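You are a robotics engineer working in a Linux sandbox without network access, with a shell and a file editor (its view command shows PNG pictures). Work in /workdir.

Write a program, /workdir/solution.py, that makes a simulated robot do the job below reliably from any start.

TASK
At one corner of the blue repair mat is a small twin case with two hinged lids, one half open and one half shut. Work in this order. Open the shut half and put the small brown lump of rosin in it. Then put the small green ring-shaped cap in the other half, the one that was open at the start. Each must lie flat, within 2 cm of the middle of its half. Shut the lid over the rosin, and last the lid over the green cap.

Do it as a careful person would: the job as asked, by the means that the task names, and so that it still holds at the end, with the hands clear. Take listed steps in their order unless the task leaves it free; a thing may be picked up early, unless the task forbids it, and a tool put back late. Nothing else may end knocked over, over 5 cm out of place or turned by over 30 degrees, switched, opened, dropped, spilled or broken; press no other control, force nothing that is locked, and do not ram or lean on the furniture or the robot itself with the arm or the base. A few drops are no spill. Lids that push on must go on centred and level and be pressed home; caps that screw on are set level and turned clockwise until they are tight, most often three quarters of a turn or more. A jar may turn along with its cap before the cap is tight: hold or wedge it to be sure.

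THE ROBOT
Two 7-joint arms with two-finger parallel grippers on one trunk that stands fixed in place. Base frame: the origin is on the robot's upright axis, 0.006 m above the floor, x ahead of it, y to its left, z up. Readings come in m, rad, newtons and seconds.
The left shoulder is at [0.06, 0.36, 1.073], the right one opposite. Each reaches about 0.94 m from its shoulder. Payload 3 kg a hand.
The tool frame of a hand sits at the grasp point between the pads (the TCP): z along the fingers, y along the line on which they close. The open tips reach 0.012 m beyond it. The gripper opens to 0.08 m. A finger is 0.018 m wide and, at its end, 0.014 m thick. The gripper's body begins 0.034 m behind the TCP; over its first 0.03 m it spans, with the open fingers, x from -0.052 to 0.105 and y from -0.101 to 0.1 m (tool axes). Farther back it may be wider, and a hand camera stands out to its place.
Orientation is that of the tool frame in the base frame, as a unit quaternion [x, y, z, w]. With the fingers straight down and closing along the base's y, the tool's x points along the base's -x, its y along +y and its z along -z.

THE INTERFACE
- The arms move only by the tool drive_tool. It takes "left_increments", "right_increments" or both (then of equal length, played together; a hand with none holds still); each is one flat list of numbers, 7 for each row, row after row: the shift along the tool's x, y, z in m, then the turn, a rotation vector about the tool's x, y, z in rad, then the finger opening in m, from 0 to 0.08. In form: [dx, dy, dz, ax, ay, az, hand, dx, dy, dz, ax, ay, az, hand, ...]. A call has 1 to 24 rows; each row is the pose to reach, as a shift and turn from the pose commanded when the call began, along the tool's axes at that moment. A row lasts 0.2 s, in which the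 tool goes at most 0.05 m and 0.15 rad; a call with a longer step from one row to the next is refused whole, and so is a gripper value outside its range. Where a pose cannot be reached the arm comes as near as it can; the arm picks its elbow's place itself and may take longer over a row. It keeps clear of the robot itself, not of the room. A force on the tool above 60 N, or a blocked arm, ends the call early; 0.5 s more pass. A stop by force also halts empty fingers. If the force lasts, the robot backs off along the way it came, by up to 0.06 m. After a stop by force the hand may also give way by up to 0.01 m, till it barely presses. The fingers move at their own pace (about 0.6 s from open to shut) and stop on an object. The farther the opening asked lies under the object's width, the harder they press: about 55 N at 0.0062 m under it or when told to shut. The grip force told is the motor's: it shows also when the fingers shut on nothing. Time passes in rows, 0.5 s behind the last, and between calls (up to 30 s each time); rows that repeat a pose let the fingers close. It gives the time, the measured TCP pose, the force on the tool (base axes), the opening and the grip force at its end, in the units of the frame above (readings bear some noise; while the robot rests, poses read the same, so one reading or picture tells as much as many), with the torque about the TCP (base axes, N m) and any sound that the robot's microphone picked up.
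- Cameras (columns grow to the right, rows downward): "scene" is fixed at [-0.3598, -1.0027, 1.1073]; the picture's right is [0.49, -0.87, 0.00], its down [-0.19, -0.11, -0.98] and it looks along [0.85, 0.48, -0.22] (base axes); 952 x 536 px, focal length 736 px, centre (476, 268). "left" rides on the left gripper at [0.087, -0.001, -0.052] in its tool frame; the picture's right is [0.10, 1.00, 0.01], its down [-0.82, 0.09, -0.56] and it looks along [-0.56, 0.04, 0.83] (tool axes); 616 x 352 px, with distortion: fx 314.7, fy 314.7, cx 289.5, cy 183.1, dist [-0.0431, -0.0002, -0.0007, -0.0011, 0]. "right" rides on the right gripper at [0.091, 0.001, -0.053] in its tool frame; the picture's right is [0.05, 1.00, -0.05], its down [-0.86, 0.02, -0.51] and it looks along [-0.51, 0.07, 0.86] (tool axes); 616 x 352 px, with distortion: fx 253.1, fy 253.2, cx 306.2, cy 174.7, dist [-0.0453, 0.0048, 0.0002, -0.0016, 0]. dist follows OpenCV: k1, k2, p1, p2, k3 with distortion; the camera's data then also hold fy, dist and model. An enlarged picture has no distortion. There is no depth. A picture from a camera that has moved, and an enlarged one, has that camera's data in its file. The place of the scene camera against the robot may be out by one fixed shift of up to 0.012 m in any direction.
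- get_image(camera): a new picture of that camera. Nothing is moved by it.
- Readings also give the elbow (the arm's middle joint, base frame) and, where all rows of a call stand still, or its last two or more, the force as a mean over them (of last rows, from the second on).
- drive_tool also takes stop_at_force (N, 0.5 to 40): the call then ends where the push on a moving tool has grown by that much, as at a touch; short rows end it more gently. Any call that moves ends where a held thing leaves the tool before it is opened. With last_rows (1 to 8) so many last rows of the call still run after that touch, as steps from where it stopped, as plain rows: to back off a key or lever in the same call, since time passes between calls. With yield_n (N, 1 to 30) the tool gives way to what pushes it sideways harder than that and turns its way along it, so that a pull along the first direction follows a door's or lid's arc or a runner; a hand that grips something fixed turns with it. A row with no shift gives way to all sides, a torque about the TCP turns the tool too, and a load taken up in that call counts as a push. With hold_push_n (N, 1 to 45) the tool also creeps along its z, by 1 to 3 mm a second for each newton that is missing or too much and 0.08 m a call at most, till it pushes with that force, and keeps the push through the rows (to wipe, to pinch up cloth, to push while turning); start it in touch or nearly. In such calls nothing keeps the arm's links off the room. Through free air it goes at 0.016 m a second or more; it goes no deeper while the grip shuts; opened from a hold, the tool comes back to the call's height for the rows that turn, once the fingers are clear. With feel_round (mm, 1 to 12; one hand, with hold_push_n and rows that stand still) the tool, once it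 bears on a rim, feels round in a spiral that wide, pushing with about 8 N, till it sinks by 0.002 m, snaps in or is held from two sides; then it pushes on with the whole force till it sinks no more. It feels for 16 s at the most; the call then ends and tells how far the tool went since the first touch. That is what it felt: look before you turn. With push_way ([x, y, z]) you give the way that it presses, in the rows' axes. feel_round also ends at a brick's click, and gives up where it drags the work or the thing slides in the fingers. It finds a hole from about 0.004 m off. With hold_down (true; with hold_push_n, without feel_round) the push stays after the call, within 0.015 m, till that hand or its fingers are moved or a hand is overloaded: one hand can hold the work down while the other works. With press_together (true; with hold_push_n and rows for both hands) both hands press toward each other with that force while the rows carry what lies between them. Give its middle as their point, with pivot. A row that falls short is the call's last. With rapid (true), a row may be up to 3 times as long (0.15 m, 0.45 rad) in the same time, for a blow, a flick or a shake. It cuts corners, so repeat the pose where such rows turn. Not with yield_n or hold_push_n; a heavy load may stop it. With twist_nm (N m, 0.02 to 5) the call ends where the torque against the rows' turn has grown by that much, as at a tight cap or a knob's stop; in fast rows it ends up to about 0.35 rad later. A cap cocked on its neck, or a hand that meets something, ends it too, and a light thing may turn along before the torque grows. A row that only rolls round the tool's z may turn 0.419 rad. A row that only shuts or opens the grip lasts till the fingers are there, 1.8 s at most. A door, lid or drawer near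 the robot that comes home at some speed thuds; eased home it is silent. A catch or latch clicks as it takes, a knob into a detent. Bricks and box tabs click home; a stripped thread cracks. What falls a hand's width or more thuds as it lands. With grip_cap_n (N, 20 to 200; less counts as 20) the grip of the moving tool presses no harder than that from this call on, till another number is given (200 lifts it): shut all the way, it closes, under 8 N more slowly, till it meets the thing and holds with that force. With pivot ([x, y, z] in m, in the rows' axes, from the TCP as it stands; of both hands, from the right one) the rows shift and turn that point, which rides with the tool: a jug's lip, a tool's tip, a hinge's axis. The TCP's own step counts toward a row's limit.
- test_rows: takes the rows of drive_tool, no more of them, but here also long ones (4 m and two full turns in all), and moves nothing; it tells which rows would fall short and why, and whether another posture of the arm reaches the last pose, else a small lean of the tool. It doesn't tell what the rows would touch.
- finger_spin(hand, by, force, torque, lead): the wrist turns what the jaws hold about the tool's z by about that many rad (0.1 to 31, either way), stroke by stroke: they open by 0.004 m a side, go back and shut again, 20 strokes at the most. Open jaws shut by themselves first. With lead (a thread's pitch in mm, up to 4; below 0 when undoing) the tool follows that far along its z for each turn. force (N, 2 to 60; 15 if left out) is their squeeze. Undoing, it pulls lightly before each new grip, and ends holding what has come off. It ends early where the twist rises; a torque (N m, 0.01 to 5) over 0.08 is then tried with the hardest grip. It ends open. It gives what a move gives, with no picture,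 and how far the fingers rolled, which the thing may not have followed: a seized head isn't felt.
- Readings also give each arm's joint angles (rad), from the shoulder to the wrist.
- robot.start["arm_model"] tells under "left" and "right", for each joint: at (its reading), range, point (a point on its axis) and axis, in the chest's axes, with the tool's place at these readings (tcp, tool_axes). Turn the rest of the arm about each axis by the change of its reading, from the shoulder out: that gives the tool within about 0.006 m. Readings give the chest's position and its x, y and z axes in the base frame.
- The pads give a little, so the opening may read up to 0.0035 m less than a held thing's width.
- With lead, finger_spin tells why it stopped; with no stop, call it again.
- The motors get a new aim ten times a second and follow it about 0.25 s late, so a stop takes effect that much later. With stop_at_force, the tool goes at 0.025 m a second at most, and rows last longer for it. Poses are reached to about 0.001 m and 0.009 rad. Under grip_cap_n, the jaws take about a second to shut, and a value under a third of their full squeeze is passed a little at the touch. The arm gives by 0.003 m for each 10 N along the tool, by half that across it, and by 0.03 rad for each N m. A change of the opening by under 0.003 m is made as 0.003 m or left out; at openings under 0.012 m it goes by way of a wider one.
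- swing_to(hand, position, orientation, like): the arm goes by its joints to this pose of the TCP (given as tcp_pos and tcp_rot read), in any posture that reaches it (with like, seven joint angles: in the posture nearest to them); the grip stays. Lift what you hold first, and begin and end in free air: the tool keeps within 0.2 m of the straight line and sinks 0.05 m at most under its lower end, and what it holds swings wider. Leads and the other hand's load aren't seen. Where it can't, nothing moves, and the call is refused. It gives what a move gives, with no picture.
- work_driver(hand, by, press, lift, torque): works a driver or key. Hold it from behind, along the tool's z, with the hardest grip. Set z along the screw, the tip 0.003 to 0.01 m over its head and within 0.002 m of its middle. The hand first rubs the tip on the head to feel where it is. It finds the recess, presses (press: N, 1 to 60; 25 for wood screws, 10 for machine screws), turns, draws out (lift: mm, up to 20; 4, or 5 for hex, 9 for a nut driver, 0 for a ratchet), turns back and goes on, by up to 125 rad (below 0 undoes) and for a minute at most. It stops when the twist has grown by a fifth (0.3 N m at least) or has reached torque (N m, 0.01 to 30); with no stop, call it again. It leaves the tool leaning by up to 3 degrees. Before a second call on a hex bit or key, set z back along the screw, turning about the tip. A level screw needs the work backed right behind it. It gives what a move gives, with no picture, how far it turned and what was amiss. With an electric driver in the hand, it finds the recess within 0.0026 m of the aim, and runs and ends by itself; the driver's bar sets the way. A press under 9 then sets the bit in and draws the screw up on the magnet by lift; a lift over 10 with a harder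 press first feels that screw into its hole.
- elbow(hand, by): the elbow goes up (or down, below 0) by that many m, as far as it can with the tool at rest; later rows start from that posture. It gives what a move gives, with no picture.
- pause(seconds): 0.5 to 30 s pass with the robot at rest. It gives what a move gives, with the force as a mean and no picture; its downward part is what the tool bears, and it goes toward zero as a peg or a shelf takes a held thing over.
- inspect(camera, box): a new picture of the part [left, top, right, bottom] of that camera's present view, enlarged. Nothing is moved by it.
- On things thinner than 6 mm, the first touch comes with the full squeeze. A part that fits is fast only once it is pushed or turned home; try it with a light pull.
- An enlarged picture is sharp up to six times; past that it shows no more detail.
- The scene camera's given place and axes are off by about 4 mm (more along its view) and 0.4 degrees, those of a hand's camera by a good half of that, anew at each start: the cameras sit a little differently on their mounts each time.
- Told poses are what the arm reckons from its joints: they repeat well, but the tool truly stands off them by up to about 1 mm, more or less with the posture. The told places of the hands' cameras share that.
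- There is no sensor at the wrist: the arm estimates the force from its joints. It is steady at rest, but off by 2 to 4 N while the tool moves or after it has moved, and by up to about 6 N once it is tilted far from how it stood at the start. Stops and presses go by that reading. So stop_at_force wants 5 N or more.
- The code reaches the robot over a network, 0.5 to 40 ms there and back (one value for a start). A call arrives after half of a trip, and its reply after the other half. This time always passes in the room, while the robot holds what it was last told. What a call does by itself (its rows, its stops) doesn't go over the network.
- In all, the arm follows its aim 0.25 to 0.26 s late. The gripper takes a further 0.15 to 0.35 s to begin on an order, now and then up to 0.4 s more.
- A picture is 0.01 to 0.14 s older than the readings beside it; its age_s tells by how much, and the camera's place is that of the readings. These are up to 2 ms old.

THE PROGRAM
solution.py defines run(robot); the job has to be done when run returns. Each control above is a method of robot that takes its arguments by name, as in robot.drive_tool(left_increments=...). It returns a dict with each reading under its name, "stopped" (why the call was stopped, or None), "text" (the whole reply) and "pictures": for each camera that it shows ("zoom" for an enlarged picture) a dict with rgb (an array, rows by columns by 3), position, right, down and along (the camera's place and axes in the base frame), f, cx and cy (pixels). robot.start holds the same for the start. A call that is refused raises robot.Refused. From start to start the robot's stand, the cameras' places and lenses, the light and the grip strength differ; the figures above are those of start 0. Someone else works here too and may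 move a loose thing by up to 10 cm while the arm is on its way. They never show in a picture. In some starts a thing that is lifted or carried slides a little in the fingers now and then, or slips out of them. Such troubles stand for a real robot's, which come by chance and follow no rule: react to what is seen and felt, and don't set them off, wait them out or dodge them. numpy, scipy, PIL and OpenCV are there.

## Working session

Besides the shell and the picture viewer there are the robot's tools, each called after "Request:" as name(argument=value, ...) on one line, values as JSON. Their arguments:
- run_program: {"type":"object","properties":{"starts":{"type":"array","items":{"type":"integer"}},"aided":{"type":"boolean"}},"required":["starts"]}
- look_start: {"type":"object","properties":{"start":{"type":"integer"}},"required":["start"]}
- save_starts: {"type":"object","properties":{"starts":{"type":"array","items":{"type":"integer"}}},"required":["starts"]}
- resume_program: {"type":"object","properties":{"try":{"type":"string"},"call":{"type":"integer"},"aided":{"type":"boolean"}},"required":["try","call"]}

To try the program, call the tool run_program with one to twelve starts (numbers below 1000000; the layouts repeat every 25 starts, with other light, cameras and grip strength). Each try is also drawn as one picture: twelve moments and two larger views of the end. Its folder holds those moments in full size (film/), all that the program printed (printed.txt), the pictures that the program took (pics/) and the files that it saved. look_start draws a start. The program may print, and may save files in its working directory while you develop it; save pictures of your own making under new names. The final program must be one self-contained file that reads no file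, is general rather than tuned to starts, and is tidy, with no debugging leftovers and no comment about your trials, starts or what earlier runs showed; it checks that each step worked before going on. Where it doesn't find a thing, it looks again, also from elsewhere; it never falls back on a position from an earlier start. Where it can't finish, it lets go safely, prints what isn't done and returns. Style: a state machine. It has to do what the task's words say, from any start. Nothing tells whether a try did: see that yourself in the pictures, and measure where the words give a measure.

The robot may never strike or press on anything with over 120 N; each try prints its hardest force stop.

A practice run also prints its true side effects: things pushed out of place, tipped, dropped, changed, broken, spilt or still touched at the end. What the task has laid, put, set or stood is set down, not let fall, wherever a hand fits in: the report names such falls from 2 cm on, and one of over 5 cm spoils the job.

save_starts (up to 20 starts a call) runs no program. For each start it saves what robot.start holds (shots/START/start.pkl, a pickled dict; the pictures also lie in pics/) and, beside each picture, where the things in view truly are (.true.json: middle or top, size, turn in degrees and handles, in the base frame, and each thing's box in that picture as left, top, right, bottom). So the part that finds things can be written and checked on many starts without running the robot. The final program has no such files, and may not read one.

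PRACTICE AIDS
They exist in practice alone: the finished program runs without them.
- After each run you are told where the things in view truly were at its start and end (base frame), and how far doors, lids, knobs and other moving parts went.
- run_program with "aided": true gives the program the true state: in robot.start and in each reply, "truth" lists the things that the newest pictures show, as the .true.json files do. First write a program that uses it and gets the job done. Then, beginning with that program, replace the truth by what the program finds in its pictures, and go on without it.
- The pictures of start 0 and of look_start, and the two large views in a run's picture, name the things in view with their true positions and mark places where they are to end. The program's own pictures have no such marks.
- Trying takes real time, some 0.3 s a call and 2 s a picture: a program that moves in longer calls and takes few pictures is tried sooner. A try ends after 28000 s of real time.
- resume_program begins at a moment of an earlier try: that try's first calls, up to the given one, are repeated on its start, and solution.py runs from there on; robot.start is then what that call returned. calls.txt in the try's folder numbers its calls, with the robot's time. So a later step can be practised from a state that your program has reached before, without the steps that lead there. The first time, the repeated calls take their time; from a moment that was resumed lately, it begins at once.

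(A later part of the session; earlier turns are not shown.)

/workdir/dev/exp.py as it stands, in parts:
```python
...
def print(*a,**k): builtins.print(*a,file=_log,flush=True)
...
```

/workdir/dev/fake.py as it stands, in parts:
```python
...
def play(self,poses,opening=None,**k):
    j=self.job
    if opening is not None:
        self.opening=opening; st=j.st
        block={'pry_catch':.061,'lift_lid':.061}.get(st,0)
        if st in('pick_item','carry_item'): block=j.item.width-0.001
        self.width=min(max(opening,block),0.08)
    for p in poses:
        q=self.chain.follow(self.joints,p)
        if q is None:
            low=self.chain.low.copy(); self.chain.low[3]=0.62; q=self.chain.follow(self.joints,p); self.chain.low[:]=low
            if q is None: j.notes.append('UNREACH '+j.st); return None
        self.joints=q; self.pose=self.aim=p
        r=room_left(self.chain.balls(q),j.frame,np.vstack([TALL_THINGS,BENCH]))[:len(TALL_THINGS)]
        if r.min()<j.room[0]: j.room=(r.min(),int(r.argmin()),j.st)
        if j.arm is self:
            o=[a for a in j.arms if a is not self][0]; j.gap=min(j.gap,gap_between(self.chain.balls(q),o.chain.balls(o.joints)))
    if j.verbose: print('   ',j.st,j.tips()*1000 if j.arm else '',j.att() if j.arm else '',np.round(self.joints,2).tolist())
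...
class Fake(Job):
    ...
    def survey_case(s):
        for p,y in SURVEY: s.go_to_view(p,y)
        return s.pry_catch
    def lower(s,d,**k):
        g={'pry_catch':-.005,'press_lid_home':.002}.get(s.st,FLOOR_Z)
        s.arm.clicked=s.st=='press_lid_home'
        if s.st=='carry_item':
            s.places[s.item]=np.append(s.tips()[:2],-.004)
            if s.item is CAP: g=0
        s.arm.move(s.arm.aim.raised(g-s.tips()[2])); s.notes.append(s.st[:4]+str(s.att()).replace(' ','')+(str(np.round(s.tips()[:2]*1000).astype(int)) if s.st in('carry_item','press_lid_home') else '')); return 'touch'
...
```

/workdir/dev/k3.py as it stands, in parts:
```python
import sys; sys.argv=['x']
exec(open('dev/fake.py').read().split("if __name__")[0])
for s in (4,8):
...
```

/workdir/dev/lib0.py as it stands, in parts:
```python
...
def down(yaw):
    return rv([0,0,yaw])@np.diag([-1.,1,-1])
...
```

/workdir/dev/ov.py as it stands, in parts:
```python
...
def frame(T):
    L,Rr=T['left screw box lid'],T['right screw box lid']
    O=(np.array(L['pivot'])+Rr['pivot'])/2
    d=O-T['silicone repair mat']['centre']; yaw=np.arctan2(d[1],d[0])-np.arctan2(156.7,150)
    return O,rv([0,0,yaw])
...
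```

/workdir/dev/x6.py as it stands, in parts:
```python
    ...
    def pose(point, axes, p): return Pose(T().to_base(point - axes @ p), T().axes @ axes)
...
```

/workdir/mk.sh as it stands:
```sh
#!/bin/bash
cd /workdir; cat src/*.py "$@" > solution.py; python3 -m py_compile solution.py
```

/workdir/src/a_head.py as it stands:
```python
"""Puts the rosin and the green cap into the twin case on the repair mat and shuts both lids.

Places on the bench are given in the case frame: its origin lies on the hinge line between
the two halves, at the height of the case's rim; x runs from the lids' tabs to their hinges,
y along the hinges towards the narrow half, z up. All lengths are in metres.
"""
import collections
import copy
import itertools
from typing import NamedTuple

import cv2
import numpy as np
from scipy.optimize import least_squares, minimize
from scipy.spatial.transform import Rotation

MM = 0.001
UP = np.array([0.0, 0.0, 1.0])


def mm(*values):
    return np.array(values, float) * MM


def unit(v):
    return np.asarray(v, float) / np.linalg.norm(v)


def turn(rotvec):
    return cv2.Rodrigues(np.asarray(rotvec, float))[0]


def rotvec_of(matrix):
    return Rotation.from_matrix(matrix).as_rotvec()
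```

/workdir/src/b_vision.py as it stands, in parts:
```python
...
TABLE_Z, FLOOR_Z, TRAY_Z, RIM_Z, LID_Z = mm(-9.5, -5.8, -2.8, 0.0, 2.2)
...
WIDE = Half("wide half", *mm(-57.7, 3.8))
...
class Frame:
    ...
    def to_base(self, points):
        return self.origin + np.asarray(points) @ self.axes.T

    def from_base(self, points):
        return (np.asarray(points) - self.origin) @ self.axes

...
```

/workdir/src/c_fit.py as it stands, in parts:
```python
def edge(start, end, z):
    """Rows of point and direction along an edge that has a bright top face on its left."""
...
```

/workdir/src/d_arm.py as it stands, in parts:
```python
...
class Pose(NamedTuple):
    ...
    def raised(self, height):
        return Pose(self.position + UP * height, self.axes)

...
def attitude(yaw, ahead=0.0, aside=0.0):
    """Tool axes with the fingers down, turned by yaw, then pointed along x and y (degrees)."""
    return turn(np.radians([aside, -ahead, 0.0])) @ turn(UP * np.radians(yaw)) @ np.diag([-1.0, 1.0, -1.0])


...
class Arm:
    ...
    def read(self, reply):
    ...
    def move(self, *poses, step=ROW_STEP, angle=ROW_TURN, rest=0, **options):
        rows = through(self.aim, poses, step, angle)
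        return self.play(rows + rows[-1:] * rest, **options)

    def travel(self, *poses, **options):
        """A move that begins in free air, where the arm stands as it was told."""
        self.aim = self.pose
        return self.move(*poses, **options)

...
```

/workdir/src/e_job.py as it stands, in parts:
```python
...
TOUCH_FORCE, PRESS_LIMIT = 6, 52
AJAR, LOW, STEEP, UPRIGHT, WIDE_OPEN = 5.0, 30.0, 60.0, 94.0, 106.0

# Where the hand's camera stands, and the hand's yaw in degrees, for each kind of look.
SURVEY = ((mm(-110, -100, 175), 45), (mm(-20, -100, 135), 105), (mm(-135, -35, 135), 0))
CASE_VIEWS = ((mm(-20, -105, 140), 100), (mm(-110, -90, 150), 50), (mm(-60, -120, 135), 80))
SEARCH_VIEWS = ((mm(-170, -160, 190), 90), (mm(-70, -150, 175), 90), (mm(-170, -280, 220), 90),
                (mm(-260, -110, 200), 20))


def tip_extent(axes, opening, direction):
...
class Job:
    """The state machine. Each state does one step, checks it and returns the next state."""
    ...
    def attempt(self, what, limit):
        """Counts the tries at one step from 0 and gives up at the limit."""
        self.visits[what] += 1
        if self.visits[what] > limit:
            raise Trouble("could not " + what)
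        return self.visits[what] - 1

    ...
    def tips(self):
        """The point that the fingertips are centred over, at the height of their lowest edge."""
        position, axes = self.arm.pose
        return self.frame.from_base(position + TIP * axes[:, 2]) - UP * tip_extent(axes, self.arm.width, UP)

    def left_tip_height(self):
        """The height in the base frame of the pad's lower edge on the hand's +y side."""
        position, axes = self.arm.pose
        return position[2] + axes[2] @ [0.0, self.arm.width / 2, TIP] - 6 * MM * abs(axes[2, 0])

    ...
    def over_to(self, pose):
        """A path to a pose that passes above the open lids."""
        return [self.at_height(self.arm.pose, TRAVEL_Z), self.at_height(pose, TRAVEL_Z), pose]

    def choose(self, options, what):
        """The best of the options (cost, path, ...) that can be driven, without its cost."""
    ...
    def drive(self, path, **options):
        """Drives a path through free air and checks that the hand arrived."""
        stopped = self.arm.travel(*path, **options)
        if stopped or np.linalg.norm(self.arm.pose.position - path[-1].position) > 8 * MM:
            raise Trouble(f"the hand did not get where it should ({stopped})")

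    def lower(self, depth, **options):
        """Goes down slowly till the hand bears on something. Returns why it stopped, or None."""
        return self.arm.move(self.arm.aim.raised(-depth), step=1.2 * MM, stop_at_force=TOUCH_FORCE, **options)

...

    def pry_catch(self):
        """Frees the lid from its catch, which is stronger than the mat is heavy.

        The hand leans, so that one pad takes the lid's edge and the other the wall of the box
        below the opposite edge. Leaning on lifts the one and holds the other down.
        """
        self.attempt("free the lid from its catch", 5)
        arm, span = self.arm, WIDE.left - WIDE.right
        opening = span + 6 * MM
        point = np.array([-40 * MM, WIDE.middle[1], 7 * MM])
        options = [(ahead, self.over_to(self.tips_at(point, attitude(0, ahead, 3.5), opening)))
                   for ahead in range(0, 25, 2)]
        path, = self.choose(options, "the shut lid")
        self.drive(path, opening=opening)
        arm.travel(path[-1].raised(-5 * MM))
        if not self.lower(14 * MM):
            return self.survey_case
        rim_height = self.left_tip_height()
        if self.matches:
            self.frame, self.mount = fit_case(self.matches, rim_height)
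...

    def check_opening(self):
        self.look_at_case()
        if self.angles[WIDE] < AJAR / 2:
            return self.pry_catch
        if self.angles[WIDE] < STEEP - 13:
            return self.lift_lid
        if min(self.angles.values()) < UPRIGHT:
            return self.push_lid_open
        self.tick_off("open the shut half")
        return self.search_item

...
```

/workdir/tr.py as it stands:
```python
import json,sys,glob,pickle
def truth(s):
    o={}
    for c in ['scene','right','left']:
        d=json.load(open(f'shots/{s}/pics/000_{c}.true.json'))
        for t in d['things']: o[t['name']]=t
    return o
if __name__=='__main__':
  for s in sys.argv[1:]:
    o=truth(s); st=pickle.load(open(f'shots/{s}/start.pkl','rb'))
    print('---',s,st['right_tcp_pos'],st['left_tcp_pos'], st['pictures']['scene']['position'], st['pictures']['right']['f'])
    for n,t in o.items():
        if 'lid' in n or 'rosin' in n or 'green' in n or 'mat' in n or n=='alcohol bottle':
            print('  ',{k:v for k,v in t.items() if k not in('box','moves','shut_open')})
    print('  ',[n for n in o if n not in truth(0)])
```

```bash
cd /workdir && cat dev/ed.py && python3 - <<'EOF'
import re
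p='src/e_job.py'; s=open(p).read()
s=s.replace('''AJAR, LOW, STEEP, UPRIGHT, WIDE_OPEN = 5.0, 30.0, 60.0, 94.0, 106.0
''','''AJAR, LOW, STEEP, UPRIGHT, WIDE_OPEN = 5.0, 30.0, 60.0, 94.0, 106.0

# The hand as a lever: its opening, and the two fingertip edges that bear, in the tool frame.
LEVER_OPENING = 45 * MM
TOE, HEEL = mm(-8.6, -22.5, 11.6), mm(0, 36.5, 11.6)
HOLD_DOWN_FORCE, SIDE_FORCE = 42, 20
MOST_WIND_UP = 5.2
GIVE_PER_NEWTON = mm(0.15, 0.2, 0.35)
''')
s=s.replace('''    def left_tip_height(self):''','''    def place_of(self, tool_point):
        """Where a point of the hand is in the case frame."""
        return self.frame.from_base(self.arm.pose.position + self.arm.pose.axes @ tool_point)

    def left_tip_height(self):''')
old=s[s.index('    def pry_catch(self):'):s.index('        arm, span = self.arm, WIDE.left - WIDE.right\n        opening = span + 6 * MM')]
s=s.replace(old,'''    def pry_catch(self):
        """Picks a way to free the lid from its catch, which is stronger than the mat is heavy."""
        tries = self.attempt("free the lid from its catch", 7)
        return self.lever_catch if tries % 3 else self.pinch_catch

    def pinch_catch(self):
        """Frees the lid by the grip.

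        The hand leans, so that one pad takes the lid's edge and the other the wall of the box
        below the opposite edge. Leaning on lifts the one and holds the other down.
        """
''')
s=s.replace('''    def check_opening(self):''','''    def lever_catch(self):
        """Frees the lid by the wrist, for a catch that is too stiff for the grip.

        One fingertip, the heel, holds the mat down. The wrist twists the other, the toe,
        against the lid's side and tips it up. Wind-up is how far the wrist lags its aim.
        """
        arm, axes = self.arm, turn(UP * np.radians(-4)) @ attitude(90, 6.5)
        above, near, seated = (Pose(self.frame.to_base(toe - axes @ TOE), self.frame.axes @ axes)
                               for toe in mm([-43.5, -61, 12], [-43.5, -61, 6], [-43.5, -56, 0.5]))
        try:
            path, = self.choose([(0, [*self.over_to(above), near, seated])], "lever the lid")
        except Trouble:
            return self.pry_catch
        self.drive(path[:3], opening=LEVER_OPENING)
        arm.travel(near, rest=2)
        unloaded = arm.force
        touched = self.lower(12 * MM)
        rise = self.place_of(HEEL)[2] - FLOOR_Z

        def bear_on(side_force, tip, twist):
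            miss = (arm.force - unloaded) @ self.frame.axes - [0, -side_force, HOLD_DOWN_FORCE]
            shift = self.frame.axes @ (GIVE_PER_NEWTON * miss * 20 / max(20, np.linalg.norm(miss)))
            spin = turn(self.frame.axes @ np.radians([0, -tip, twist]))
            return arm.move(Pose(arm.aim.position + shift, spin @ arm.aim.axes), step=2.5 * MM)

        def wind_up():
            return np.degrees(rotvec_of(arm.pose.axes @ arm.aim.axes.T) @ self.frame.axes[:, 1])

        seating = ((5, 0.6, 0), (12, 0.7, 0.6), (SIDE_FORCE, 0.5, 1), (SIDE_FORCE, 0.3, 1), (SIDE_FORCE, 0, 1))
        if (touched and abs(rise) < 2.5 * MM and not arm.move(seated.raised(rise), step=1.5 * MM)
                and not any(bear_on(*step) for step in seating)):
            at_rest, twist = wind_up(), 0.0
            for _ in range(16):
                load = wind_up() - at_rest
                more = max(0.0, 0.8 * (load + 0.8) - twist)
                twist += more
                if load > MOST_WIND_UP or bear_on(SIDE_FORCE, 0.8, more) or self.place_of(TOE)[2] > rise + 3.2 * MM:
                    break
        arm.move(arm.pose, step=3 * MM, angle=0.03)
        clear = Pose(arm.pose.position + self.frame.axes @ mm(0, -4, 2), arm.pose.axes)
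        arm.travel(clear, step=3 * MM)
        arm.travel(clear.raised(20 * MM))
        self.angles[WIDE] = AJAR
        return self.check_opening

    def check_opening(self):''')
open(p,'w').write(s)

p='dev/fake.py'; s=open(p).read()
s=s.replace("{'pry_catch':.061,","{'pinch_catch':.061,").replace("g={'pry_catch':-.005,","g={'pinch_catch':-.005,'lever_catch':FLOOR_Z-.0004,")
s=s.replace("""        return s.pry_catch
""","""        return s.pry_catch
    def pry_catch(s):
        n=s.attempt('pry',3)
        if n: s.notes.append('UNREACH lever')
        return s.pinch_catch if n else s.lever_catch
""")
s=s.replace("""    for p in poses:
        q=self""","""    if j.st=='lever_catch' and j.tips()[2]<-.004: self.force=j.frame.axes@[0,-20,42]
    else: self.force=np.zeros(3)
    for p in poses:
        q=self""")
open(p,'w').write(s)
EOF
cat > dev/y1.py <<'EOF'

def pry_catch(self):
    tries = self.attempt("free the lid from its catch", 3)
    return self.lever_catch
Job.pry_catch = pry_catch
_lift = Job.lift_lid
Job.lift_lid = lambda s: None
Job.push_lid_open = lambda s: None
EOF
time OMP_NUM_THREADS=1 python3 dev/fake.py "range(15)" "[0,1,2]" q
```

```text
def sub(path,old,new,count=1):
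    s=open(path).read(); assert old in s,(path,old); open(path,'w').write(s.replace(old,new,count))
def between(path,a,b,new):
    s=open(path).read(); i=s.index(a); j=s.index(b,i); open(path,'w').write(s[:i]+new+s[j:])
A,B,C,D,J=['/workdir/src/'+n for n in ('a_head.py','b_vision.py','c_fit.py','d_arm.py','e_job.py')]
H='/workdir/dev/hook.py'
45 done
real	1m52.788s
user	3m40.974s
sys	0m1.220s
```

```bash
cd /workdir && ./mk.sh dev/hook.py && echo ok
```

```text
ok
```

Request:
run_program(starts=[5,14,29], aided=true)

```text
start 5: the program ran to its end; ended at 218 s after 155 calls; force stops 0; side effects: camera tipped; sub board tipped; side key tipped; green ring tipped; shield plate was pushed out of place; side key was pushed out of place; picture: runs/029_start5/film.png
truly, at the start (base frame, m): right screw box lid middle [0.82, -0.237, 0.783], turned to -0.0 degrees (shut 0.0, open 110.0); rosin lump middle [0.698, -0.193, 0.779], turned -133.0 degrees; silicone repair mat middle [0.639, -0.249, 0.778], turned -132.0 degrees; green tube cap middle [0.643, -0.151, 0.777], turned -122.0 degrees; left screw box lid middle [0.879, -0.218, 0.804], turned to 110.0 degrees (shut 0.0, open 110.0); alcohol bottle cap middle [0.784, -0.046, 0.952], turned -43.0 degrees; laptop lid middle [0.608, -0.72, 0.997], turned to 122.0 degrees (shut 0.0, open 130.0); alcohol bottle middle [0.784, -0.046, 0.862], turned -43.0 degrees; nozzle cap middle [0.66, -0.502, 0.889], turned 179.0 degrees; laptop's Fn key middle [0.611, -0.548, 0.846], slid to -0.0 (shut 0.0, open 0.002); laptop's Home key middle [0.597, -0.563, 0.846], slid to -0.0 (shut 0.0, open 0.002); laptop's Shift key middle [0.63, -0.556, 0.854], slid to -0.0 (shut 0.0, open 0.002); laptop's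 Z key middle [0.606, -0.581, 0.854], slid to -0.0 (shut 0.0, open 0.002); laptop's Ctrl key middle [0.626, -0.532, 0.846], slid to -0.0 (shut 0.0, open 0.002); laptop's Alt key middle [0.582, -0.579, 0.846], slid to -0.0 (shut 0.0, open 0.002); laptop's A key middle [0.628, -0.587, 0.862], slid to -0.0 (shut 0.0, open 0.002)
truly, at the end (base frame, m): right screw box lid middle [0.829, -0.244, 0.783], turned to 0.0 degrees (shut 0.0, open 110.0); rosin lump middle [0.82, -0.235, 0.779], turned 128.0 degrees; silicone repair mat middle [0.648, -0.252, 0.778], turned -133.0 degrees; green tube cap middle [0.848, -0.204, 0.777], turned 18.0 degrees; left screw box lid middle [0.866, -0.205, 0.783], turned to -0.0 degrees (shut 0.0, open 110.0); alcohol bottle cap middle [0.786, -0.044, 0.952], turned -41.0 degrees; spare logic board middle [0.782, -0.217, 0.779], turned -132.0 degrees; camera module middle [0.798, -0.199, 0.782], turned 24.0 degrees; phone back cover middle [0.725, -0.123, 0.779], turned -133.0 degrees; SIM tray middle [0.723, -0.103, 0.778], turned -146.0 degrees; alcohol bottle middle [0.786, -0.044, 0.862], turned -41.0 degrees; board cover plate middle [0.829, -0.142, 0.778], turned -101.0 degrees; opened phone middle [0.524, -0.263, 0.781], turned -136.0 degrees; spare charging board middle [0.837, -0.137, 0.779], turned -98.0 degrees; old phone battery middle [0.516, -0.271, 0.781], turned -136.0 degrees; toothpick middle [0.632, -0.428, 0.776], turned -47.0 degrees
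truly, parts that move: right screw box lid turns from 0 (shut) to 110 (open) degrees: -0 at the start, -0 to 107.2 on the way, 0 at the end; left screw box lid turns from 0 (shut) to 110 (open) degrees: 110 at the start, -0 to 110 on the way, -0 at the end; laptop lid turns from 0 (shut) to 130 (open) degrees: 122 at the start, 122 to 122 on the way, 122 at the end; laptop's Fn key slides from 0 (shut) to 2 (open) mm: -0 at the start, -0 to -0 on the way, -0 at the end; laptop's Home key slides from 0 (shut) to 2 (open) mm: -0 at the start, -0 to -0 on the way, -0 at the end; laptop's Shift key slides from 0 (shut) to 2 (open) mm: -0 at the start, -0 to -0 on the way, -0 at the end; laptop's Z key slides from 0 (shut) to 2 (open) mm: -0 at the start, -0 to -0 on the way, -0 at the end; laptop's Ctrl key slides from 0 (shut) to 2 (open) mm: -0 at the start, -0 to -0 on the way, -0 at the end
Done.

start 14: the program ran to its end; ended at 204 s after 160 calls; force stops 0; side effects: none; picture: runs/029_start14/film.png
truly, at the start (base frame, m): right screw box lid middle [0.767, -0.296, 0.791], turned to -0.0 degrees (shut 0.0, open 110.0); rosin lump middle [0.645, -0.25, 0.787], turned -134.0 degrees; silicone repair mat middle [0.585, -0.305, 0.786], turned -133.0 degrees; green tube cap middle [0.592, -0.205, 0.786], turned 35.0 degrees; left screw box lid middle [0.825, -0.277, 0.813], turned to 106.1 degrees (shut 0.0, open 110.0); nozzle cap middle [0.603, -0.559, 0.898], turned 178.0 degrees; green screwdriver middle [0.406, -0.424, 0.788], turned 161.0 degrees; bamboo toothbrush middle [0.409, -0.413, 0.791], turned -16.0 degrees; yellow-capped screwdriver middle [0.374, -0.383, 0.788], turned 158.0 degrees; laptop's Ctrl key middle [0.568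, -0.588, 0.854], slid to -0.0 (shut 0.0, open 0.002); front camera module middle [0.502, -0.48, 0.786], turned -84.0 degrees; laptop's Fn key middle [0.553, -0.603, 0.854], slid to -0.0 (shut 0.0, open 0.002); long paper cutting middle [0.376, -0.499, 0.783], its own corners [[0.373, -0.46, 0.781], [0.358, -0.534, 0.784], [0.37, -0.532, 0.784], [0.391, -0.475, 0.781]], 100% lying open; old phone battery middle [0.459, -0.326, 0.789], turned -137.0 degrees; laptop's Home key middle [0.539, -0.618, 0.854], slid to -0.0 (shut 0.0, open 0.002); SIM card middle [0.509, -0.496, 0.784], turned -112.0 degrees
truly, at the end (base frame, m): right screw box lid middle [0.767, -0.295, 0.791], turned to -0.0 degrees (shut 0.0, open 110.0); rosin lump middle [0.765, -0.292, 0.787], turned 133.0 degrees; silicone repair mat middle [0.586, -0.305, 0.786], turned -133.0 degrees; green tube cap middle [0.801, -0.255, 0.786], turned 16.0 degrees; left screw box lid middle [0.804, -0.255, 0.791], turned to -0.0 degrees (shut 0.0, open 110.0); alcohol bottle cap middle [0.737, -0.107, 0.96], turned -41.0 degrees; spare logic board middle [0.729, -0.274, 0.785], turned -131.0 degrees; phone back cover middle [0.673, -0.18, 0.788], turned -133.0 degrees; camera module middle [0.741, -0.254, 0.786], turned 56.0 degrees; SIM tray middle [0.673, -0.159, 0.786], turned -145.0 degrees; alcohol bottle middle [0.737, -0.107, 0.871], turned -41.0 degrees; spare charging board middle [0.764, -0.232, 0.786], turned -156.0 degrees; board cover plate middle [0.775, -0.209, 0.788], turned -140.0 degrees; opened phone middle [0.468, -0.318, 0.789], turned -137.0 degrees; old phone battery middle [0.46, -0.326, 0.789], turned -137.0 degrees; toothpick middle [0.575, -0.483, 0.785], turned -48.0 degrees
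truly, parts that move: right screw box lid turns from 0 (shut) to 110 (open) degrees: -0 at the start, -0 to 106.9 on the way, -0 at the end; left screw box lid turns from 0 (shut) to 110 (open) degrees: 106.1 at the start, -0 to 106.2 on the way, -0 at the end; laptop's Ctrl key slides from 0 (shut) to 2 (open) mm: -0 at the start, -0 to -0 on the way, -0 at the end; laptop's Fn key slides from 0 (shut) to 2 (open) mm: -0 at the start, -0 to -0 on the way, -0 at the end; laptop's Home key slides from 0 (shut) to 2 (open) mm: -0 at the start, -0 to -0 on the way, -0 at the end; left desk drawer slides from 0 (shut) to 310 (open) mm: 0 at the start, 0 to 0 on the way, 0 at the end
Done.

start 29: the program ran to its end; ended at 224 s after 154 calls; force stops 0; side effects: none; picture: runs/029_start29/film.png
truly, at the start (base frame, m): right screw box lid middle [0.776, 0.307, 0.794], turned to -0.0 degrees (shut 0.0, open 110.0); rosin lump middle [0.654, 0.265, 0.79], turned -94.0 degrees; silicone repair mat middle [0.644, 0.184, 0.789], turned -93.0 degrees; green tube cap middle [0.58, 0.256, 0.789], turned -108.0 degrees; left screw box lid middle [0.807, 0.36, 0.817], turned to 101.8 degrees (shut 0.0, open 110.0); alcohol bottle cap middle [0.624, 0.435, 0.963], turned -16.0 degrees; alcohol bottle middle [0.624, 0.435, 0.874], turned -16.0 degrees; SIM tray middle [0.617, 0.352, 0.789], turned -105.0 degrees; phone back cover middle [0.63, 0.336, 0.791], turned -93.0 degrees; curved paper cutting middle [0.512, -0.118, 0.787], its own corners [[0.494, -0.119, 0.787], [0.492, -0.123, 0.787], [0.531, -0.125, 0.787], [0.53, -0.111, 0.787]], 100% lying open; yellow-capped screwdriver middle [0.531, -0.012, 0.791], turned -162.0 degrees
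truly, at the end (base frame, m): right screw box lid middle [0.776, 0.31, 0.794], turned to 0.0 degrees (shut 0.0, open 110.0); rosin lump middle [0.773, 0.311, 0.79], turned 173.0 degrees; silicone repair mat middle [0.644, 0.186, 0.789], turned -93.0 degrees; green tube cap middle [0.772, 0.36, 0.789], turned -110.0 degrees; left screw box lid middle [0.779, 0.364, 0.794], turned to -0.0 degrees (shut 0.0, open 110.0); spare logic board middle [0.733, 0.301, 0.788], turned -91.0 degrees; alcohol bottle cap middle [0.624, 0.435, 0.963], turned -16.0 degrees; phone back cover middle [0.63, 0.338, 0.791], turned -93.0 degrees; camera module middle [0.729, 0.324, 0.789], turned 96.0 degrees; SIM tray middle [0.617, 0.353, 0.789], turned -105.0 degrees; spare charging board middle [0.734, 0.356, 0.789], turned -116.0 degrees; opened phone middle [0.562, 0.1, 0.792], turned -97.0 degrees; alcohol bottle middle [0.624, 0.435, 0.874], turned -16.0 degrees; board cover plate middle [0.727, 0.381, 0.791], turned -100.0 degrees; old phone battery middle [0.56, 0.089, 0.792], turned -97.0 degrees; antenna board middle [0.739, 0.032, 0.789], turned -1.0 degrees
truly, parts that move: right screw box lid turns from 0 (shut) to 110 (open) degrees: -0 at the start, -0 to 105.7 on the way, 0 at the end; left screw box lid turns from 0 (shut) to 110 (open) degrees: 101.8 at the start, 0 to 101.8 on the way, -0 at the end; left desk drawer slides from 0 (shut) to 310 (open) mm: 0 at the start, 0 to 0 on the way, 0 at the end
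Done.
```

```bash
cd /workdir && ./lg 029_start5 pry_catch | awk '/STATE lift_lid/{exit} 1' | cut -c1-190
```

```text
STATE pry_catch t 19.7
STATE pinch_catch t 19.7
 t22.7 n4 tips [-40.1 -27.1 7.] att [0. 0.3 3.4] w68.1 g0 F [-1.9 0. 1.2] M [0.1 -0.2 -0.1] q4 1.25 lid -0.0 (0 0 0) 
 t23.6 n1 tips [-39.9 -27. 1.5] att [0.1 0.3 3.3] w68.1 g0 F [0.2 -0.2 -0.4] M [0.1 0.1 -0.] q4 1.25 lid -0.0 (0 0 0) 
 t25.7 n12 tips [-40.1 -26.8 -2.4] att [0.1 0.3 3.6] w68.1 g0 F [0. 0.8 0.5] M [0.1 0. -0.1] q4 1.25 lid -0.0 (0 0 0) row 8: touch as 
 fit (([1.4, -0.1, -0.6]), -0.2) mount [2. 3.7 0.9 9. 0.4 -0.2] res [0.3 0.3 0.3]
 t27.2 n5 tips [-39.6 -27.2 -4.8] att [0. 0.2 3.5] w61.4 g27 F [-0.4 -2.2 4.6] M [0.1 -0. 0.1] q4 1.25 lid -0.0 (1 -1 0) 
 t27.9 n1 tips [-39.5 -27.2 -5.1] att [0.1 0.3 3.8] w61.4 g27 F [2.9 1.5 2.9] M [-0.1 -0. 0.3] q4 1.25 lid 0.1 (1 -1 0) 
 t28.7 n1 tips [-39.6 -27.2 -6.3] att [0. 0.3 4.7] w61.4 g27 F [2.1 1.7 2.2] M [-0.2 0. 0.1] q4 1.27 lid 0.1 (1 -1 0) 
 t29.4 n1 tips [-39.6 -27.2 -6.7] att [0. 0. 5.] w61.4 g27 F [1.6 2.3 3.3] M [-0.6 0.1 0.2] q4 1.27 lid 0.1 (1 -1 0) 
 t30.9 n1 tips [-38.9 -32. -6.1] att [-0.2 -0.2 7.5] w48.5 g1 F [-1.2 -3.1 2.] M [0.1 0.1 -0.1] q4 1.33 lid -0.0 (1 2 0) row 1: the held thing left the tool; the commande
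 t32.0 n1 tips [-38.4 -30.1 -8.5] att [-0.2 -0.2 7.5] w71.4 g0 F [-0.8 -1.2 0.2] M [0.3 -0. -0.2] q4 1.33 lid -0.0 (1 2 0) 
 t32.8 n1 tips [-38.9 -30.9 12.1] att [-0.3 -0.1 7.4] w71.4 g0 F [-1.9 -0.2 0.1] M [0.1 0. -0.] q4 1.35 lid -0.0 (1 2 0) 
STATE check_opening t 32.8
 t36.9 n18 tips [-41. -18.1 75.6] att [100.1 0.1 -0.] w79.9 g0 F [-0.5 -0.5 1.] M [0.2 -0. -0.1] q4 1.14 lid -0.0 (1 2 0) 
 match 0.69 (([0.6, 0.2, -0.7]), 0.0)
 lid wide half 0.5 true -0.0
 lid narrow half 106.5 true 110.0
STATE pry_catch t 36.9
STATE lever_catch t 36.9
 t39.7 n6 tips [-66.7 -67.7 5.6] att [86. 6.4 -0.5] w45.1 g0 F [-0.7 -1.4 -0.8] M [0.3 -0.1 0.] q4 1.55 lid -0.0 (1 2 0) 
 t40.8 n3 tips [-66.4 -68.3 -1.4] att [86. 6.4 -0.5] w45.1 g0 F [0.4 -0.4 -0.7] M [0.1 0.1 0.1] q4 1.55 lid -0.0 (1 2 0) 
 t43.0 n11 tips [-66. -68.3 -6.3] att [86.1 6.3 -0.4] w45.1 g0 F [-0.5 0.5 1.6] M [0. -0.1 -0.] q4 1.54 lid -0.0 (1 2 0) row 9: touch as 
 t44.4 n4 tips [-66.3 -64.9 -5.9] att [86. 6.3 -0.5] w45.1 g0 F [-1.7 -5.7 3.8] M [0.1 0.1 0.] q4 1.52 lid -0.0 (1 2 0) 
 t45.5 n3 tips [-66.5 -65. -7.1] att [85.9 6.8 -0.7] w45.1 g1 F [-4.3 -11.6 15.2] M [0.2 0.4 0.] q4 1.52 lid -0.0 (1 2 0) 
 t46.6 n3 tips [-66.5 -64.9 -7.2] att [86. 6.9 -0.3] w45.1 g0 F [-4.4 -15.8 27.7] M [0.3 0.9 -0.1] q4 1.53 lid -0.0 (1 2 0) 
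 t47.5 n2 tips [-66.4 -64.9 -7.4] att [86.2 7. -0.2] w45.1 g1 F [-6.3 -20.9 36.6] M [0.3 1.3 -0.3] q4 1.53 lid 0.0 (1 2 0) 
 t48.2 n1 tips [-66.4 -64.8 -7.4] att [86.3 7. 0.2] w45.1 g1 F [-5.7 -21.3 39.4] M [0.4 1.4 -0.9] q4 1.53 lid 0.0 (1 2 0) 
 t49.0 n1 tips [-66.4 -64.7 -7.6] att [86.5 7.1 0.6] w45.1 g0 F [-3.5 -21.6 39.9] M [0.4 1.4 -1.3] q4 1.54 lid 0.0 (1 2 0) 
 t49.7 n1 tips [-66.3 -64.7 -7.7] att [86.5 7.2 0.7] w45.1 g0 F [-0.8 -20.3 40.4] M [0.5 1.8 -1.6] q4 1.54 lid 0.1 (1 2 0) 
 t50.4 n1 tips [-66.3 -64.6 -7.8] att [86.6 7.6 0.7] w45.1 g1 F [0.1 -20. 39.1] M [0.5 2.1 -2.] q4 1.55 lid 0.4 (1 2 0) 
 t51.1 n1 tips [-66.4 -64.6 -8.1] att [86.7 8.4 1.1] w45.5 g2 F [-0.8 -20.1 40.8] M [0.5 1.8 -2.2] q4 1.56 lid 1.5 (1 2 0) 
 t51.9 n1 tips [-66.2 -64.5 -8.1] att [86.7 10.2 0.5] w45.9 g2 F [-3.9 -20.7 44.] M [0.4 1.2 -2.3] q4 1.57 lid 3.9 (1 2 0) 
 t52.6 n1 tips [-66.2 -64.4 -8.4] att [86.9 11.1 0.8] w45.9 g2 F [-4.2 -21.4 43.2] M [0.5 1.2 -2.] q4 1.58 lid 4.9 (0 2 0) 
 t54.7 n8 tips [-66.8 -64.8 -6.6] att [86.4 10.8 0.7] w44.8 g0 F [0.1 -5.2 4.9] M [0.1 0.1 0.2] q4 1.59 lid 6.6 (0 2 0) 
 t55.6 n2 tips [-66.9 -66.9 -6.] att [86.4 11.2 0.9] w45.1 g0 F [-1.1 0.8 1.6] M [0.1 0.1 -0.1] q4 1.61 lid 6.6 (0 2 0) 
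 t56.4 n1 tips [-65.8 -70.7 13.8] att [87. 10.5 0.7] w45.1 g0 F [-0.9 -0. -0.4] M [0.2 0. -0.1] q4 1.62 lid 6.6 (0 2 0) 
STATE check_opening t 56.4
 t58.3 n7 tips [-41.9 -17.9 77.] att [99.6 0.3 -0.1] w79.9 g0 F [0.6 -0.2 0.8] M [0.2 0.1 -0.1] q4 1.13 lid 6.6 (0 2 0) 
 match 0.66 (([0.9, 0.1, -0.4]), -0.1)
 lid wide half 7.0 true 6.6
 lid narrow half 106.5 true 110.0
```

View /workdir/runs/029_start5/film.png

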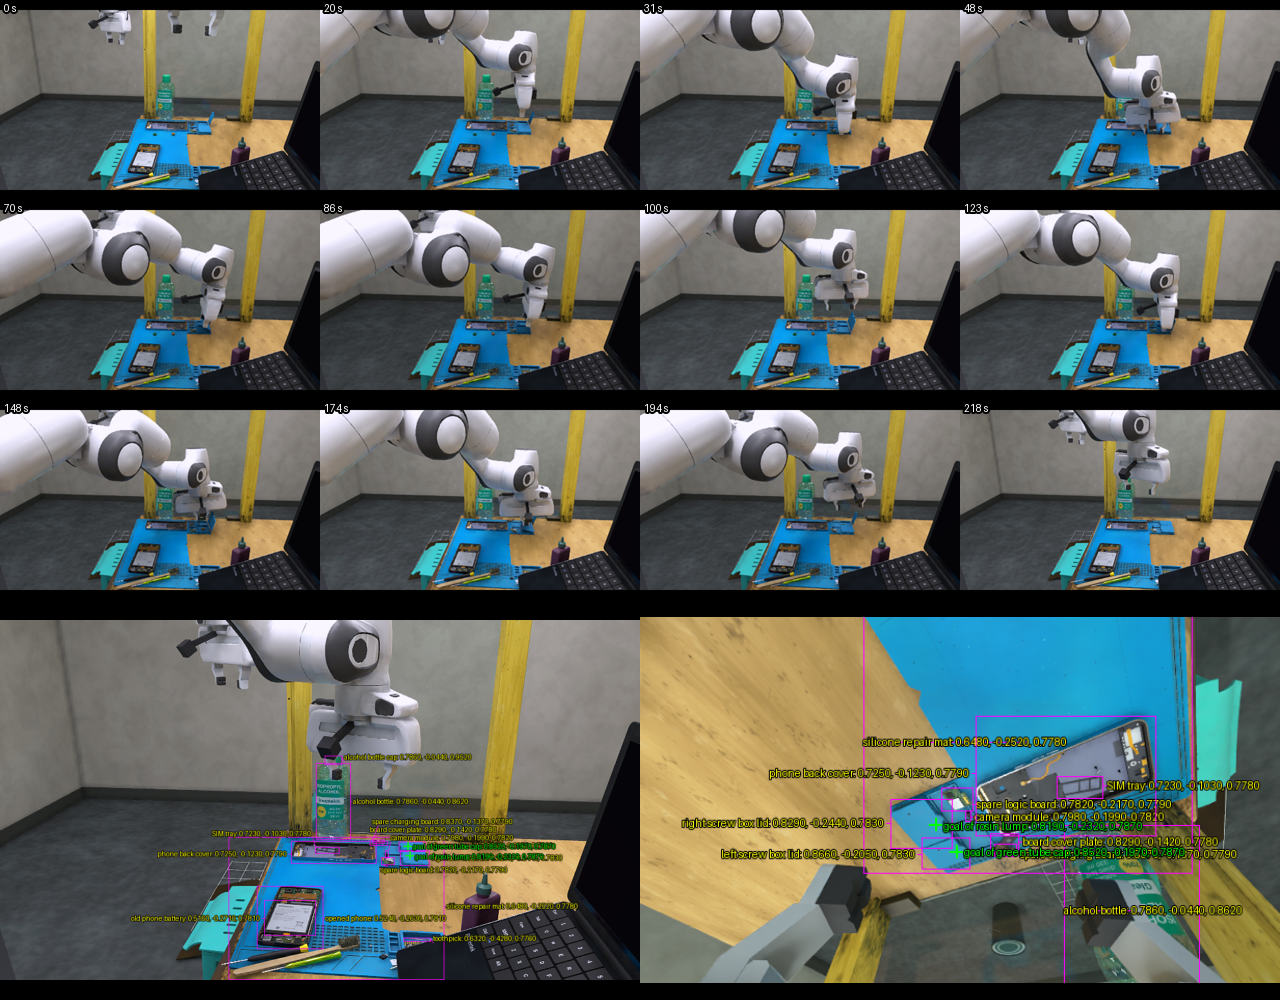

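```bash
cd /workdir && ./lg 029_start5 lift_lid | sed 's/ M \[[^]]*\]//; s/ q4 [0-9.]*//' | cut -c1-150 | awk '/STATE search_item/&&!n++{print "..."} 1' | grep -v "^ match" | awk 'NR<=200' | grep -n "STATE\|stop\|row\|heard\|lid .* half" | head -120 | cut -c1-150
```

```text
1:STATE lift_lid t 58.3
7:STATE check_opening t 71.2
9: lid wide half 39.0 true 40.8
10: lid narrow half 106.0 true 110.0
11:STATE lift_lid t 75.3
17:STATE check_opening t 86.2
19: lid wide half 59.5 true 62.3
20: lid narrow half 106.0 true 110.0
21:STATE push_lid_open t 90.2
25:STATE check_opening t 98.4
27: lid wide half 103.5 true 106.8
28: lid narrow half 106.0 true 110.0
30:STATE search_item t 99.9
34:STATE measure_item t 102.2
37:STATE pick_item t 104.0
42: t111.3 n14 tips [-143.2 -75.8 -6.] att [93.4 0.3 0.] w26.6 g0 F [-0.7 -0.6 1.5] lid 106.8 (-1 3 0) row 11: touch as
45:STATE carry_item t 113.8
49: t123.0 n17 tips [-26.5 -26.8 -4.8] att [-0.4 -0.1 -0.1] w11.8 g16 F [-0.9 -1.4 -0.2] lid 106.8 (-1 3 0) row 14: touch as
53:STATE check_item t 125.9
55: lid wide half 103.5 true 106.8
56: lid narrow half 104.5 true 110.0
58:STATE next_item t 130.1
59:STATE search_item t 130.1
63:STATE measure_item t 132.3
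66:STATE pick_item t 134.1
71: t141.4 n14 tips [-212.1 -81.2 -6.] att [90.2 0.1 -0.] w30.3 g0 F [-1.1 -1.1 1.8] lid 106.8 (-1 3 0) row 11: touch as
74:STATE carry_item t 143.5
82:STATE check_item t 154.8
84: lid wide half 106.0 true 107.2
85: lid narrow half 104.5 true 110.0
87:STATE measure_item t 156.5
90:STATE pick_item t 158.4
93:STATE search_item t 161.8
97:STATE measure_item t 163.8
100:STATE next_item t 165.6
102:STATE swing_lid_down t 165.6
105:STATE check_shutting t 174.3
107: lid wide half 13.0 true 13.6
108: lid narrow half 106.5 true 110.0
109:STATE press_lid_home t 176.1
113: t184.4 n12 tips [-31.8 -27.3 7.7] att [90.2 0.1 -0.2] w0.0 g19 F [-0.4 -1.2 1.7] lid 7.2 (13 0 0) row 7: touch as 
119: t189.9 n2 tips [-32. -27.1 2.2] att [90.2 0.3 0.1] w0.0 g19 F [-2.7 -3. 18.2] lid 0.3 (13 0 0) heard: click
121:STATE check_shutting t 191.2
123: lid wide half 0.5 true 0.0
124: lid narrow half 106.0 true 110.0
125:STATE swing_lid_down t 192.8
128:STATE check_shutting t 199.7
130: lid wide half 0.5 true 0.0
131: lid narrow half 17.5 true 17.0
132:STATE press_lid_home t 201.5
136: t210.0 n12 tips [-31.4 27.1 4.7] att [90. 3.9 3.9] w0.0 g16 F [-1.2 -0.8 2.8] lid 0.0 (13 0 0) row 8: touch as 
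139: t212.7 n2 tips [-31.5 27.1 1.4] att [90.2 4. 4.1] w0.0 g16 F [1.2 0.8 6.6] lid 0.0 (13 0 0) heard: click
141:STATE check_shutting t 214.1
143: lid wide half 0.0 true 0.0
144: lid narrow half 0.5 true -0.0
145:STATE withdraw t 215.6
```

```bash
cd /workdir && ./lg 029_start5 lift_lid | sed 's/ q4 [0-9.]*//' | grep -v "^ match" | sed -n '57,101p' | cut -c1-190; cat runs/029_start5/calls.txt | sed -n '100,118p' | cut -c1-200; ls runs/029_start5/pics runs/029_start5/film
```

```text
STATE next_item t 130.1
STATE search_item t 130.1
 t132.3 n7 tips [-176.3 -72.3 126.4] att [90.2 -0.3 -0.] w79.9 g0 F [-2.3 0.2 -0.8] M [0.1 -0.1 -0.] lid 106.8 (-1 3 0) 
 item green cap [(([-212.5, -81.3]), -177, 0.11)] true (([-213.4, -82.4, -5.4]), -80, 0)
 item green cap [(([-212.6, -81.1]), -153, 0.13)] true (([-213.4, -82.4, -5.4]), -80, 0)
STATE measure_item t 132.3
 t134.1 n5 tips [-218.2 -41.9 91.] att [90.2 0. 0.1] w79.9 g0 F [-0.4 -0.3 0.] M [0.2 0.1 -0.1] lid 106.8 (-1 3 0) 
 item green cap [(([-212.6, -80.9]), 0, 0.1)] true (([-213.4, -82.4, -5.4]), -80, 0)
STATE pick_item t 134.1
 t136.8 n6 tips [-212.7 -80.4 10.2] att [89.8 0. 0.1] w49.6 g0 F [0. 0.4 1.6] M [0.2 0.1 -0.1] lid 106.8 (-1 3 0) 
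 item green cap [(([-213. , -79.6]), -174, 0.24)] true (([-213.4, -82.4, -5.4]), -80, 0)
 t138.0 n3 tips [-213. -80.8 10.4] att [90.2 0. 0.1] w30.3 g0 F [-1. -1.3 0.1] M [0.3 -0.1 -0.] lid 106.8 (-1 3 0) 
 t138.7 n1 tips [-211.7 -80.7 3.4] att [90.2 0. 0.1] w30.3 g0 F [0.8 -0.2 -1.] M [0.1 0.2 0.] lid 106.8 (-1 3 0) 
 t141.4 n14 tips [-212.1 -81.2 -6.] att [90.2 0.1 -0.] w30.3 g0 F [-1.1 -1.1 1.8] M [0.2 -0.1 -0.] lid 106.8 (-1 3 0) row 11: touch as
 t142.2 n1 tips [-212.2 -81.3 -5.1] att [90.2 0. 0.1] w30.3 g0 F [-1.1 -0. 0.4] M [0.1 0. -0.1] lid 106.8 (-1 3 0) 
 t143.5 n1 tips [-212.2 -81.3 -5.1] att [89.7 0. 0.1] w13.3 g18 F [-1.4 0.4 0.5] M [0.1 0. 0.] lid 106.8 (-1 3 0) 
STATE carry_item t 143.5
 t145.0 n2 tips [-212.1 -81.1 10.4] att [89.7 0. 0.1] w13.3 g18 F [-0.6 -2.7 -0.1] M [0.4 -0. -0.1] lid 106.8 (-1 3 0) 
 t147.9 n12 tips [-27.9 27.9 10.6] att [90.3 7.9 3.9] w13.3 g17 F [-0.7 -1.7 0.6] M [0.3 0. -0.1] lid 106.8 (-1 3 0) 
 t148.7 n1 tips [-26. 26. 7.2] att [90.3 7.9 3.9] w13.3 g17 F [-1.1 0.8 0.9] M [0.1 -0.1 -0.] lid 106.8 (-1 3 0) 
 t151.6 n12 tips [-24.7 25.7 -6.] att [90.3 8. 3.8] w13.3 g18 F [2.2 -1.5 3.9] M [0.1 -0. 0.1] lid 106.8 (-1 3 0) 
 t152.3 n1 tips [-24.8 25.6 -6.] att [90.3 8. 3.8] w13.3 g17 F [2.5 -0. 2.9] M [0.1 -0. 0.1] lid 106.8 (-1 3 0) 
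 t153.4 n1 tips [-24.5 25.5 -5.6] att [90.4 8.3 3.9] w17.4 g0 F [1.3 -0.6 4.1] M [0.1 -0.1 0.2] lid 106.8 (-1 3 0) 
 t154.8 n4 tips [-26. 25.2 5.5] att [90.4 8.1 3.8] w17.4 g0 F [-1. -3.2 -3.5] M [0.2 0. 0.1] lid 106.8 (-3 3 11) 
STATE check_item t 154.8
 t156.5 n6 tips [-41.6 -18. 78.7] att [99.8 -0.1 0.4] w79.5 g0 F [-1.8 -0.2 1.2] M [0.1 -0.2 0.] lid 107.2 (9 1 0) 
 lid wide half 106.0 true 107.2
 lid narrow half 104.5 true 110.0
 item green cap [(([-38.1, 16.8]), -177, 0.27)] true (([-38.7, 14.2, -5.4]), 61, 180)
STATE measure_item t 156.5
 t158.4 n5 tips [-43.9 -20.9 90.7] att [90.2 -0.1 0.] w79.5 g0 F [-1. 0.2 0.1] M [0.1 0. -0.1] lid 107.2 (9 1 0) 
 item green cap [(([-37.9, 16.5]), -180, 0.26)] true (([-38.7, 14.2, -5.4]), 61, 180)
STATE pick_item t 158.4
 t161.8 n7 tips [-37.8 16.3 10.9] att [104.9 0.1 3.7] w51.4 g0 F [-2.4 -1.8 2.6] M [0.2 -0. -0.] lid 107.2 (9 1 0) 
 item green cap [(([-38.6, 17.7]), -171, 0.96)] true (([-38.7, 14.2, -5.4]), 61, 180)
STATE search_item t 161.8
 t163.8 n7 tips [-75.3 -61.9 110.6] att [90.1 0. 0.] w79.9 g0 F [-0.7 1.3 1.3] M [-0. 0.1 -0.] lid 107.2 (13 0 0) 
 item green cap [(([-34. , 16.1]), 174, 0.42)] true (([-34.4, 14.1, -5.4]), 61, 180)
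 item green cap [(([-34.2, 15.5]), 174, 0.65)] true (([-34.4, 14.1, -5.4]), 61, 180)
STATE measure_item t 163.8
 t165.6 n5 tips [-40.5 -20.7 90.7] att [90.1 -0. -0.1] w79.9 g0 F [-0.6 -0.5 2.] M [0.2 -0. 0.] lid 107.2 (13 0 0) 
 item green cap [(([-34. , 15.9]), -178, 0.27)] true (([-34.4, 14.1, -5.4]), 61, 180)
STATE next_item t 165.6
 item rosin [(([-35. , -25.2]), 165, 0.13)] true (([-35.2, -27.6, -0.4]), 171, 22)
STATE swing_lid_down t 165.6
100 147.9 s drive_tool
101 148.7 s drive_tool
102 151.6 s drive_tool
103 152.3 s drive_tool
104 153.4 s drive_tool
105 154.8 s drive_tool
106 156.5 s drive_tool
107 156.5 s inspect
108 156.8 s inspect
109 156.8 s inspect
110 158.4 s drive_tool
111 158.4 s inspect
112 161.8 s drive_tool
113 161.8 s inspect
114 163.8 s drive_tool
115 163.8 s get_image
116 164.0 s inspect
117 165.6 s drive_tool
118 165.6 s inspect
runs/029_start5/film:
00_0s.png
01_20s.png
02_31s.png
03_48s.png
04_70s.png
05_86s.png
06_100s.png
07_123s.png
08_148s.png
09_174s.png
10_194s.png
11_218s.png

runs/029_start5/pics:
000_left.json
000_left.png
000_right.json
000_right.png
000_scene.json
000_scene.png
006_zoom.json
006_zoom.png
008_zoom.json
008_zoom.png
011_zoom.json
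011_zoom.png
026_zoom.json
026_zoom.png
027_zoom.json
027_zoom.png
049_zoom.json
049_zoom.png
050_zoom.json
050_zoom.png
060_zoom.json
060_zoom.png
061_zoom.json
061_zoom.png
070_zoom.json
070_zoom.png
071_zoom.json
071_zoom.png
078_zoom.json
078_zoom.png
079_zoom.json
079_zoom.png
081_right.json
081_right.png
082_zoom.json
082_zoom.png
084_zoom.json
084_zoom.png
087_zoom.json
087_zoom.png
104_zoom.json
104_zoom.png
105_zoom.json
105_zoom.png
106_zoom.json
106_zoom.png
108_right.json
108_right.png
109_zoom.json
109_zoom.png
111_zoom.json
111_zoom.png
113_zoom.json
113_zoom.png
130_zoom.json
130_zoom.png
131_zoom.json
131_zoom.png
132_zoom.json
132_zoom.png
134_zoom.json
134_zoom.png
136_zoom.json
136_zoom.png
138_right.json
138_right.png
139_zoom.json
139_zoom.png
142_zoom.json
142_zoom.png
143_zoom.json
143_zoom.png
148_zoom.json
148_zoom.png
149_zoom.json
149_zoom.png
163_zoom.json
163_zoom.png
164_zoom.json
164_zoom.png
169_zoom.json
169_zoom.png
170_zoom.json
170_zoom.png
181_zoom.json
181_zoom.png
182_zoom.json
182_zoom.png
```

```bash
cd /workdir && cat > dev/mz.py <<'EOF'
import sys,re
for p in sys.argv[1:]:
    try: L=open(p+'/out.txt').read().split('\n')
    except FileNotFoundError: continue
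    st=None; last=(0,0,0); out=[]; low=None
    for l in L:
        if l.startswith('STATE'): st=l.split()[1]
        m=re.search(r'\((-?\d+) (-?\d+) (-?\d+)\)',l)
        if m:
            c=tuple(map(int,m.groups()))
            if c[2]>=1 or max(abs(c[0]-last[0]),abs(c[1]-last[1]))>=3: out.append('%s%s'%(st[:6],str(c).replace(' ','')))
            last=c
        m=re.search(r'tips \[(.*?)\]',l)
        if m and st=='carry_item':
            t=list(map(float,m[1].split()))
            if t[1]>10 and (low is None or t[2]<low[2]): low=t
    print(p[5:],*out,'caplow',low)
EOF
python3 dev/mz.py runs/01[2-5]* runs/029*
```

```text
012_start0 caplow [-25.7, 26.9, -2.2]
012_start1 caplow [-26.1, 27.0, -0.5]
012_start4 caplow None
012_start6 caplow None
013_start10 caplow [-26.2, 26.7, -0.4]
013_start12 caplow [-25.8, 26.2, -0.3]
013_start3 caplow [-30.5, 21.2, -0.7]
013_start4 caplow [-29.8, 21.0, -0.6]
013_start6 caplow [-26.6, 26.7, -0.8]
013_start8 caplow [-25.8, 26.1, -0.3]
014_start12 caplow [-26.6, 26.6, -0.2]
014_start13 caplow [-25.8, 25.9, -1.2]
014_start2 caplow [-27.0, 26.3, -0.6]
014_start26 caplow [-26.9, 27.2, -1.0]
014_start31 caplow [-27.5, 25.9, -0.6]
014_start8 caplow [-25.9, 26.0, -0.5]
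015_start11 caplow [-25.8, 25.0, 11.0]
015_start14 caplow None
015_start29 caplow None
015_start5 caplow None
015_start7 caplow [-26.4, 26.1, -0.1]
015_start9 caplow [-26.2, 26.2, -0.4]
029_start14 caplow [-27.9, 26.5, -0.9]
029_start29 caplow [-29.9, 22.7, 0.0]
029_start5 pinch_(1,2,0) carry_(-3,3,11) check_(9,1,0) search(13,0,0) caplow [-24.7, 25.7, -6.0]
```

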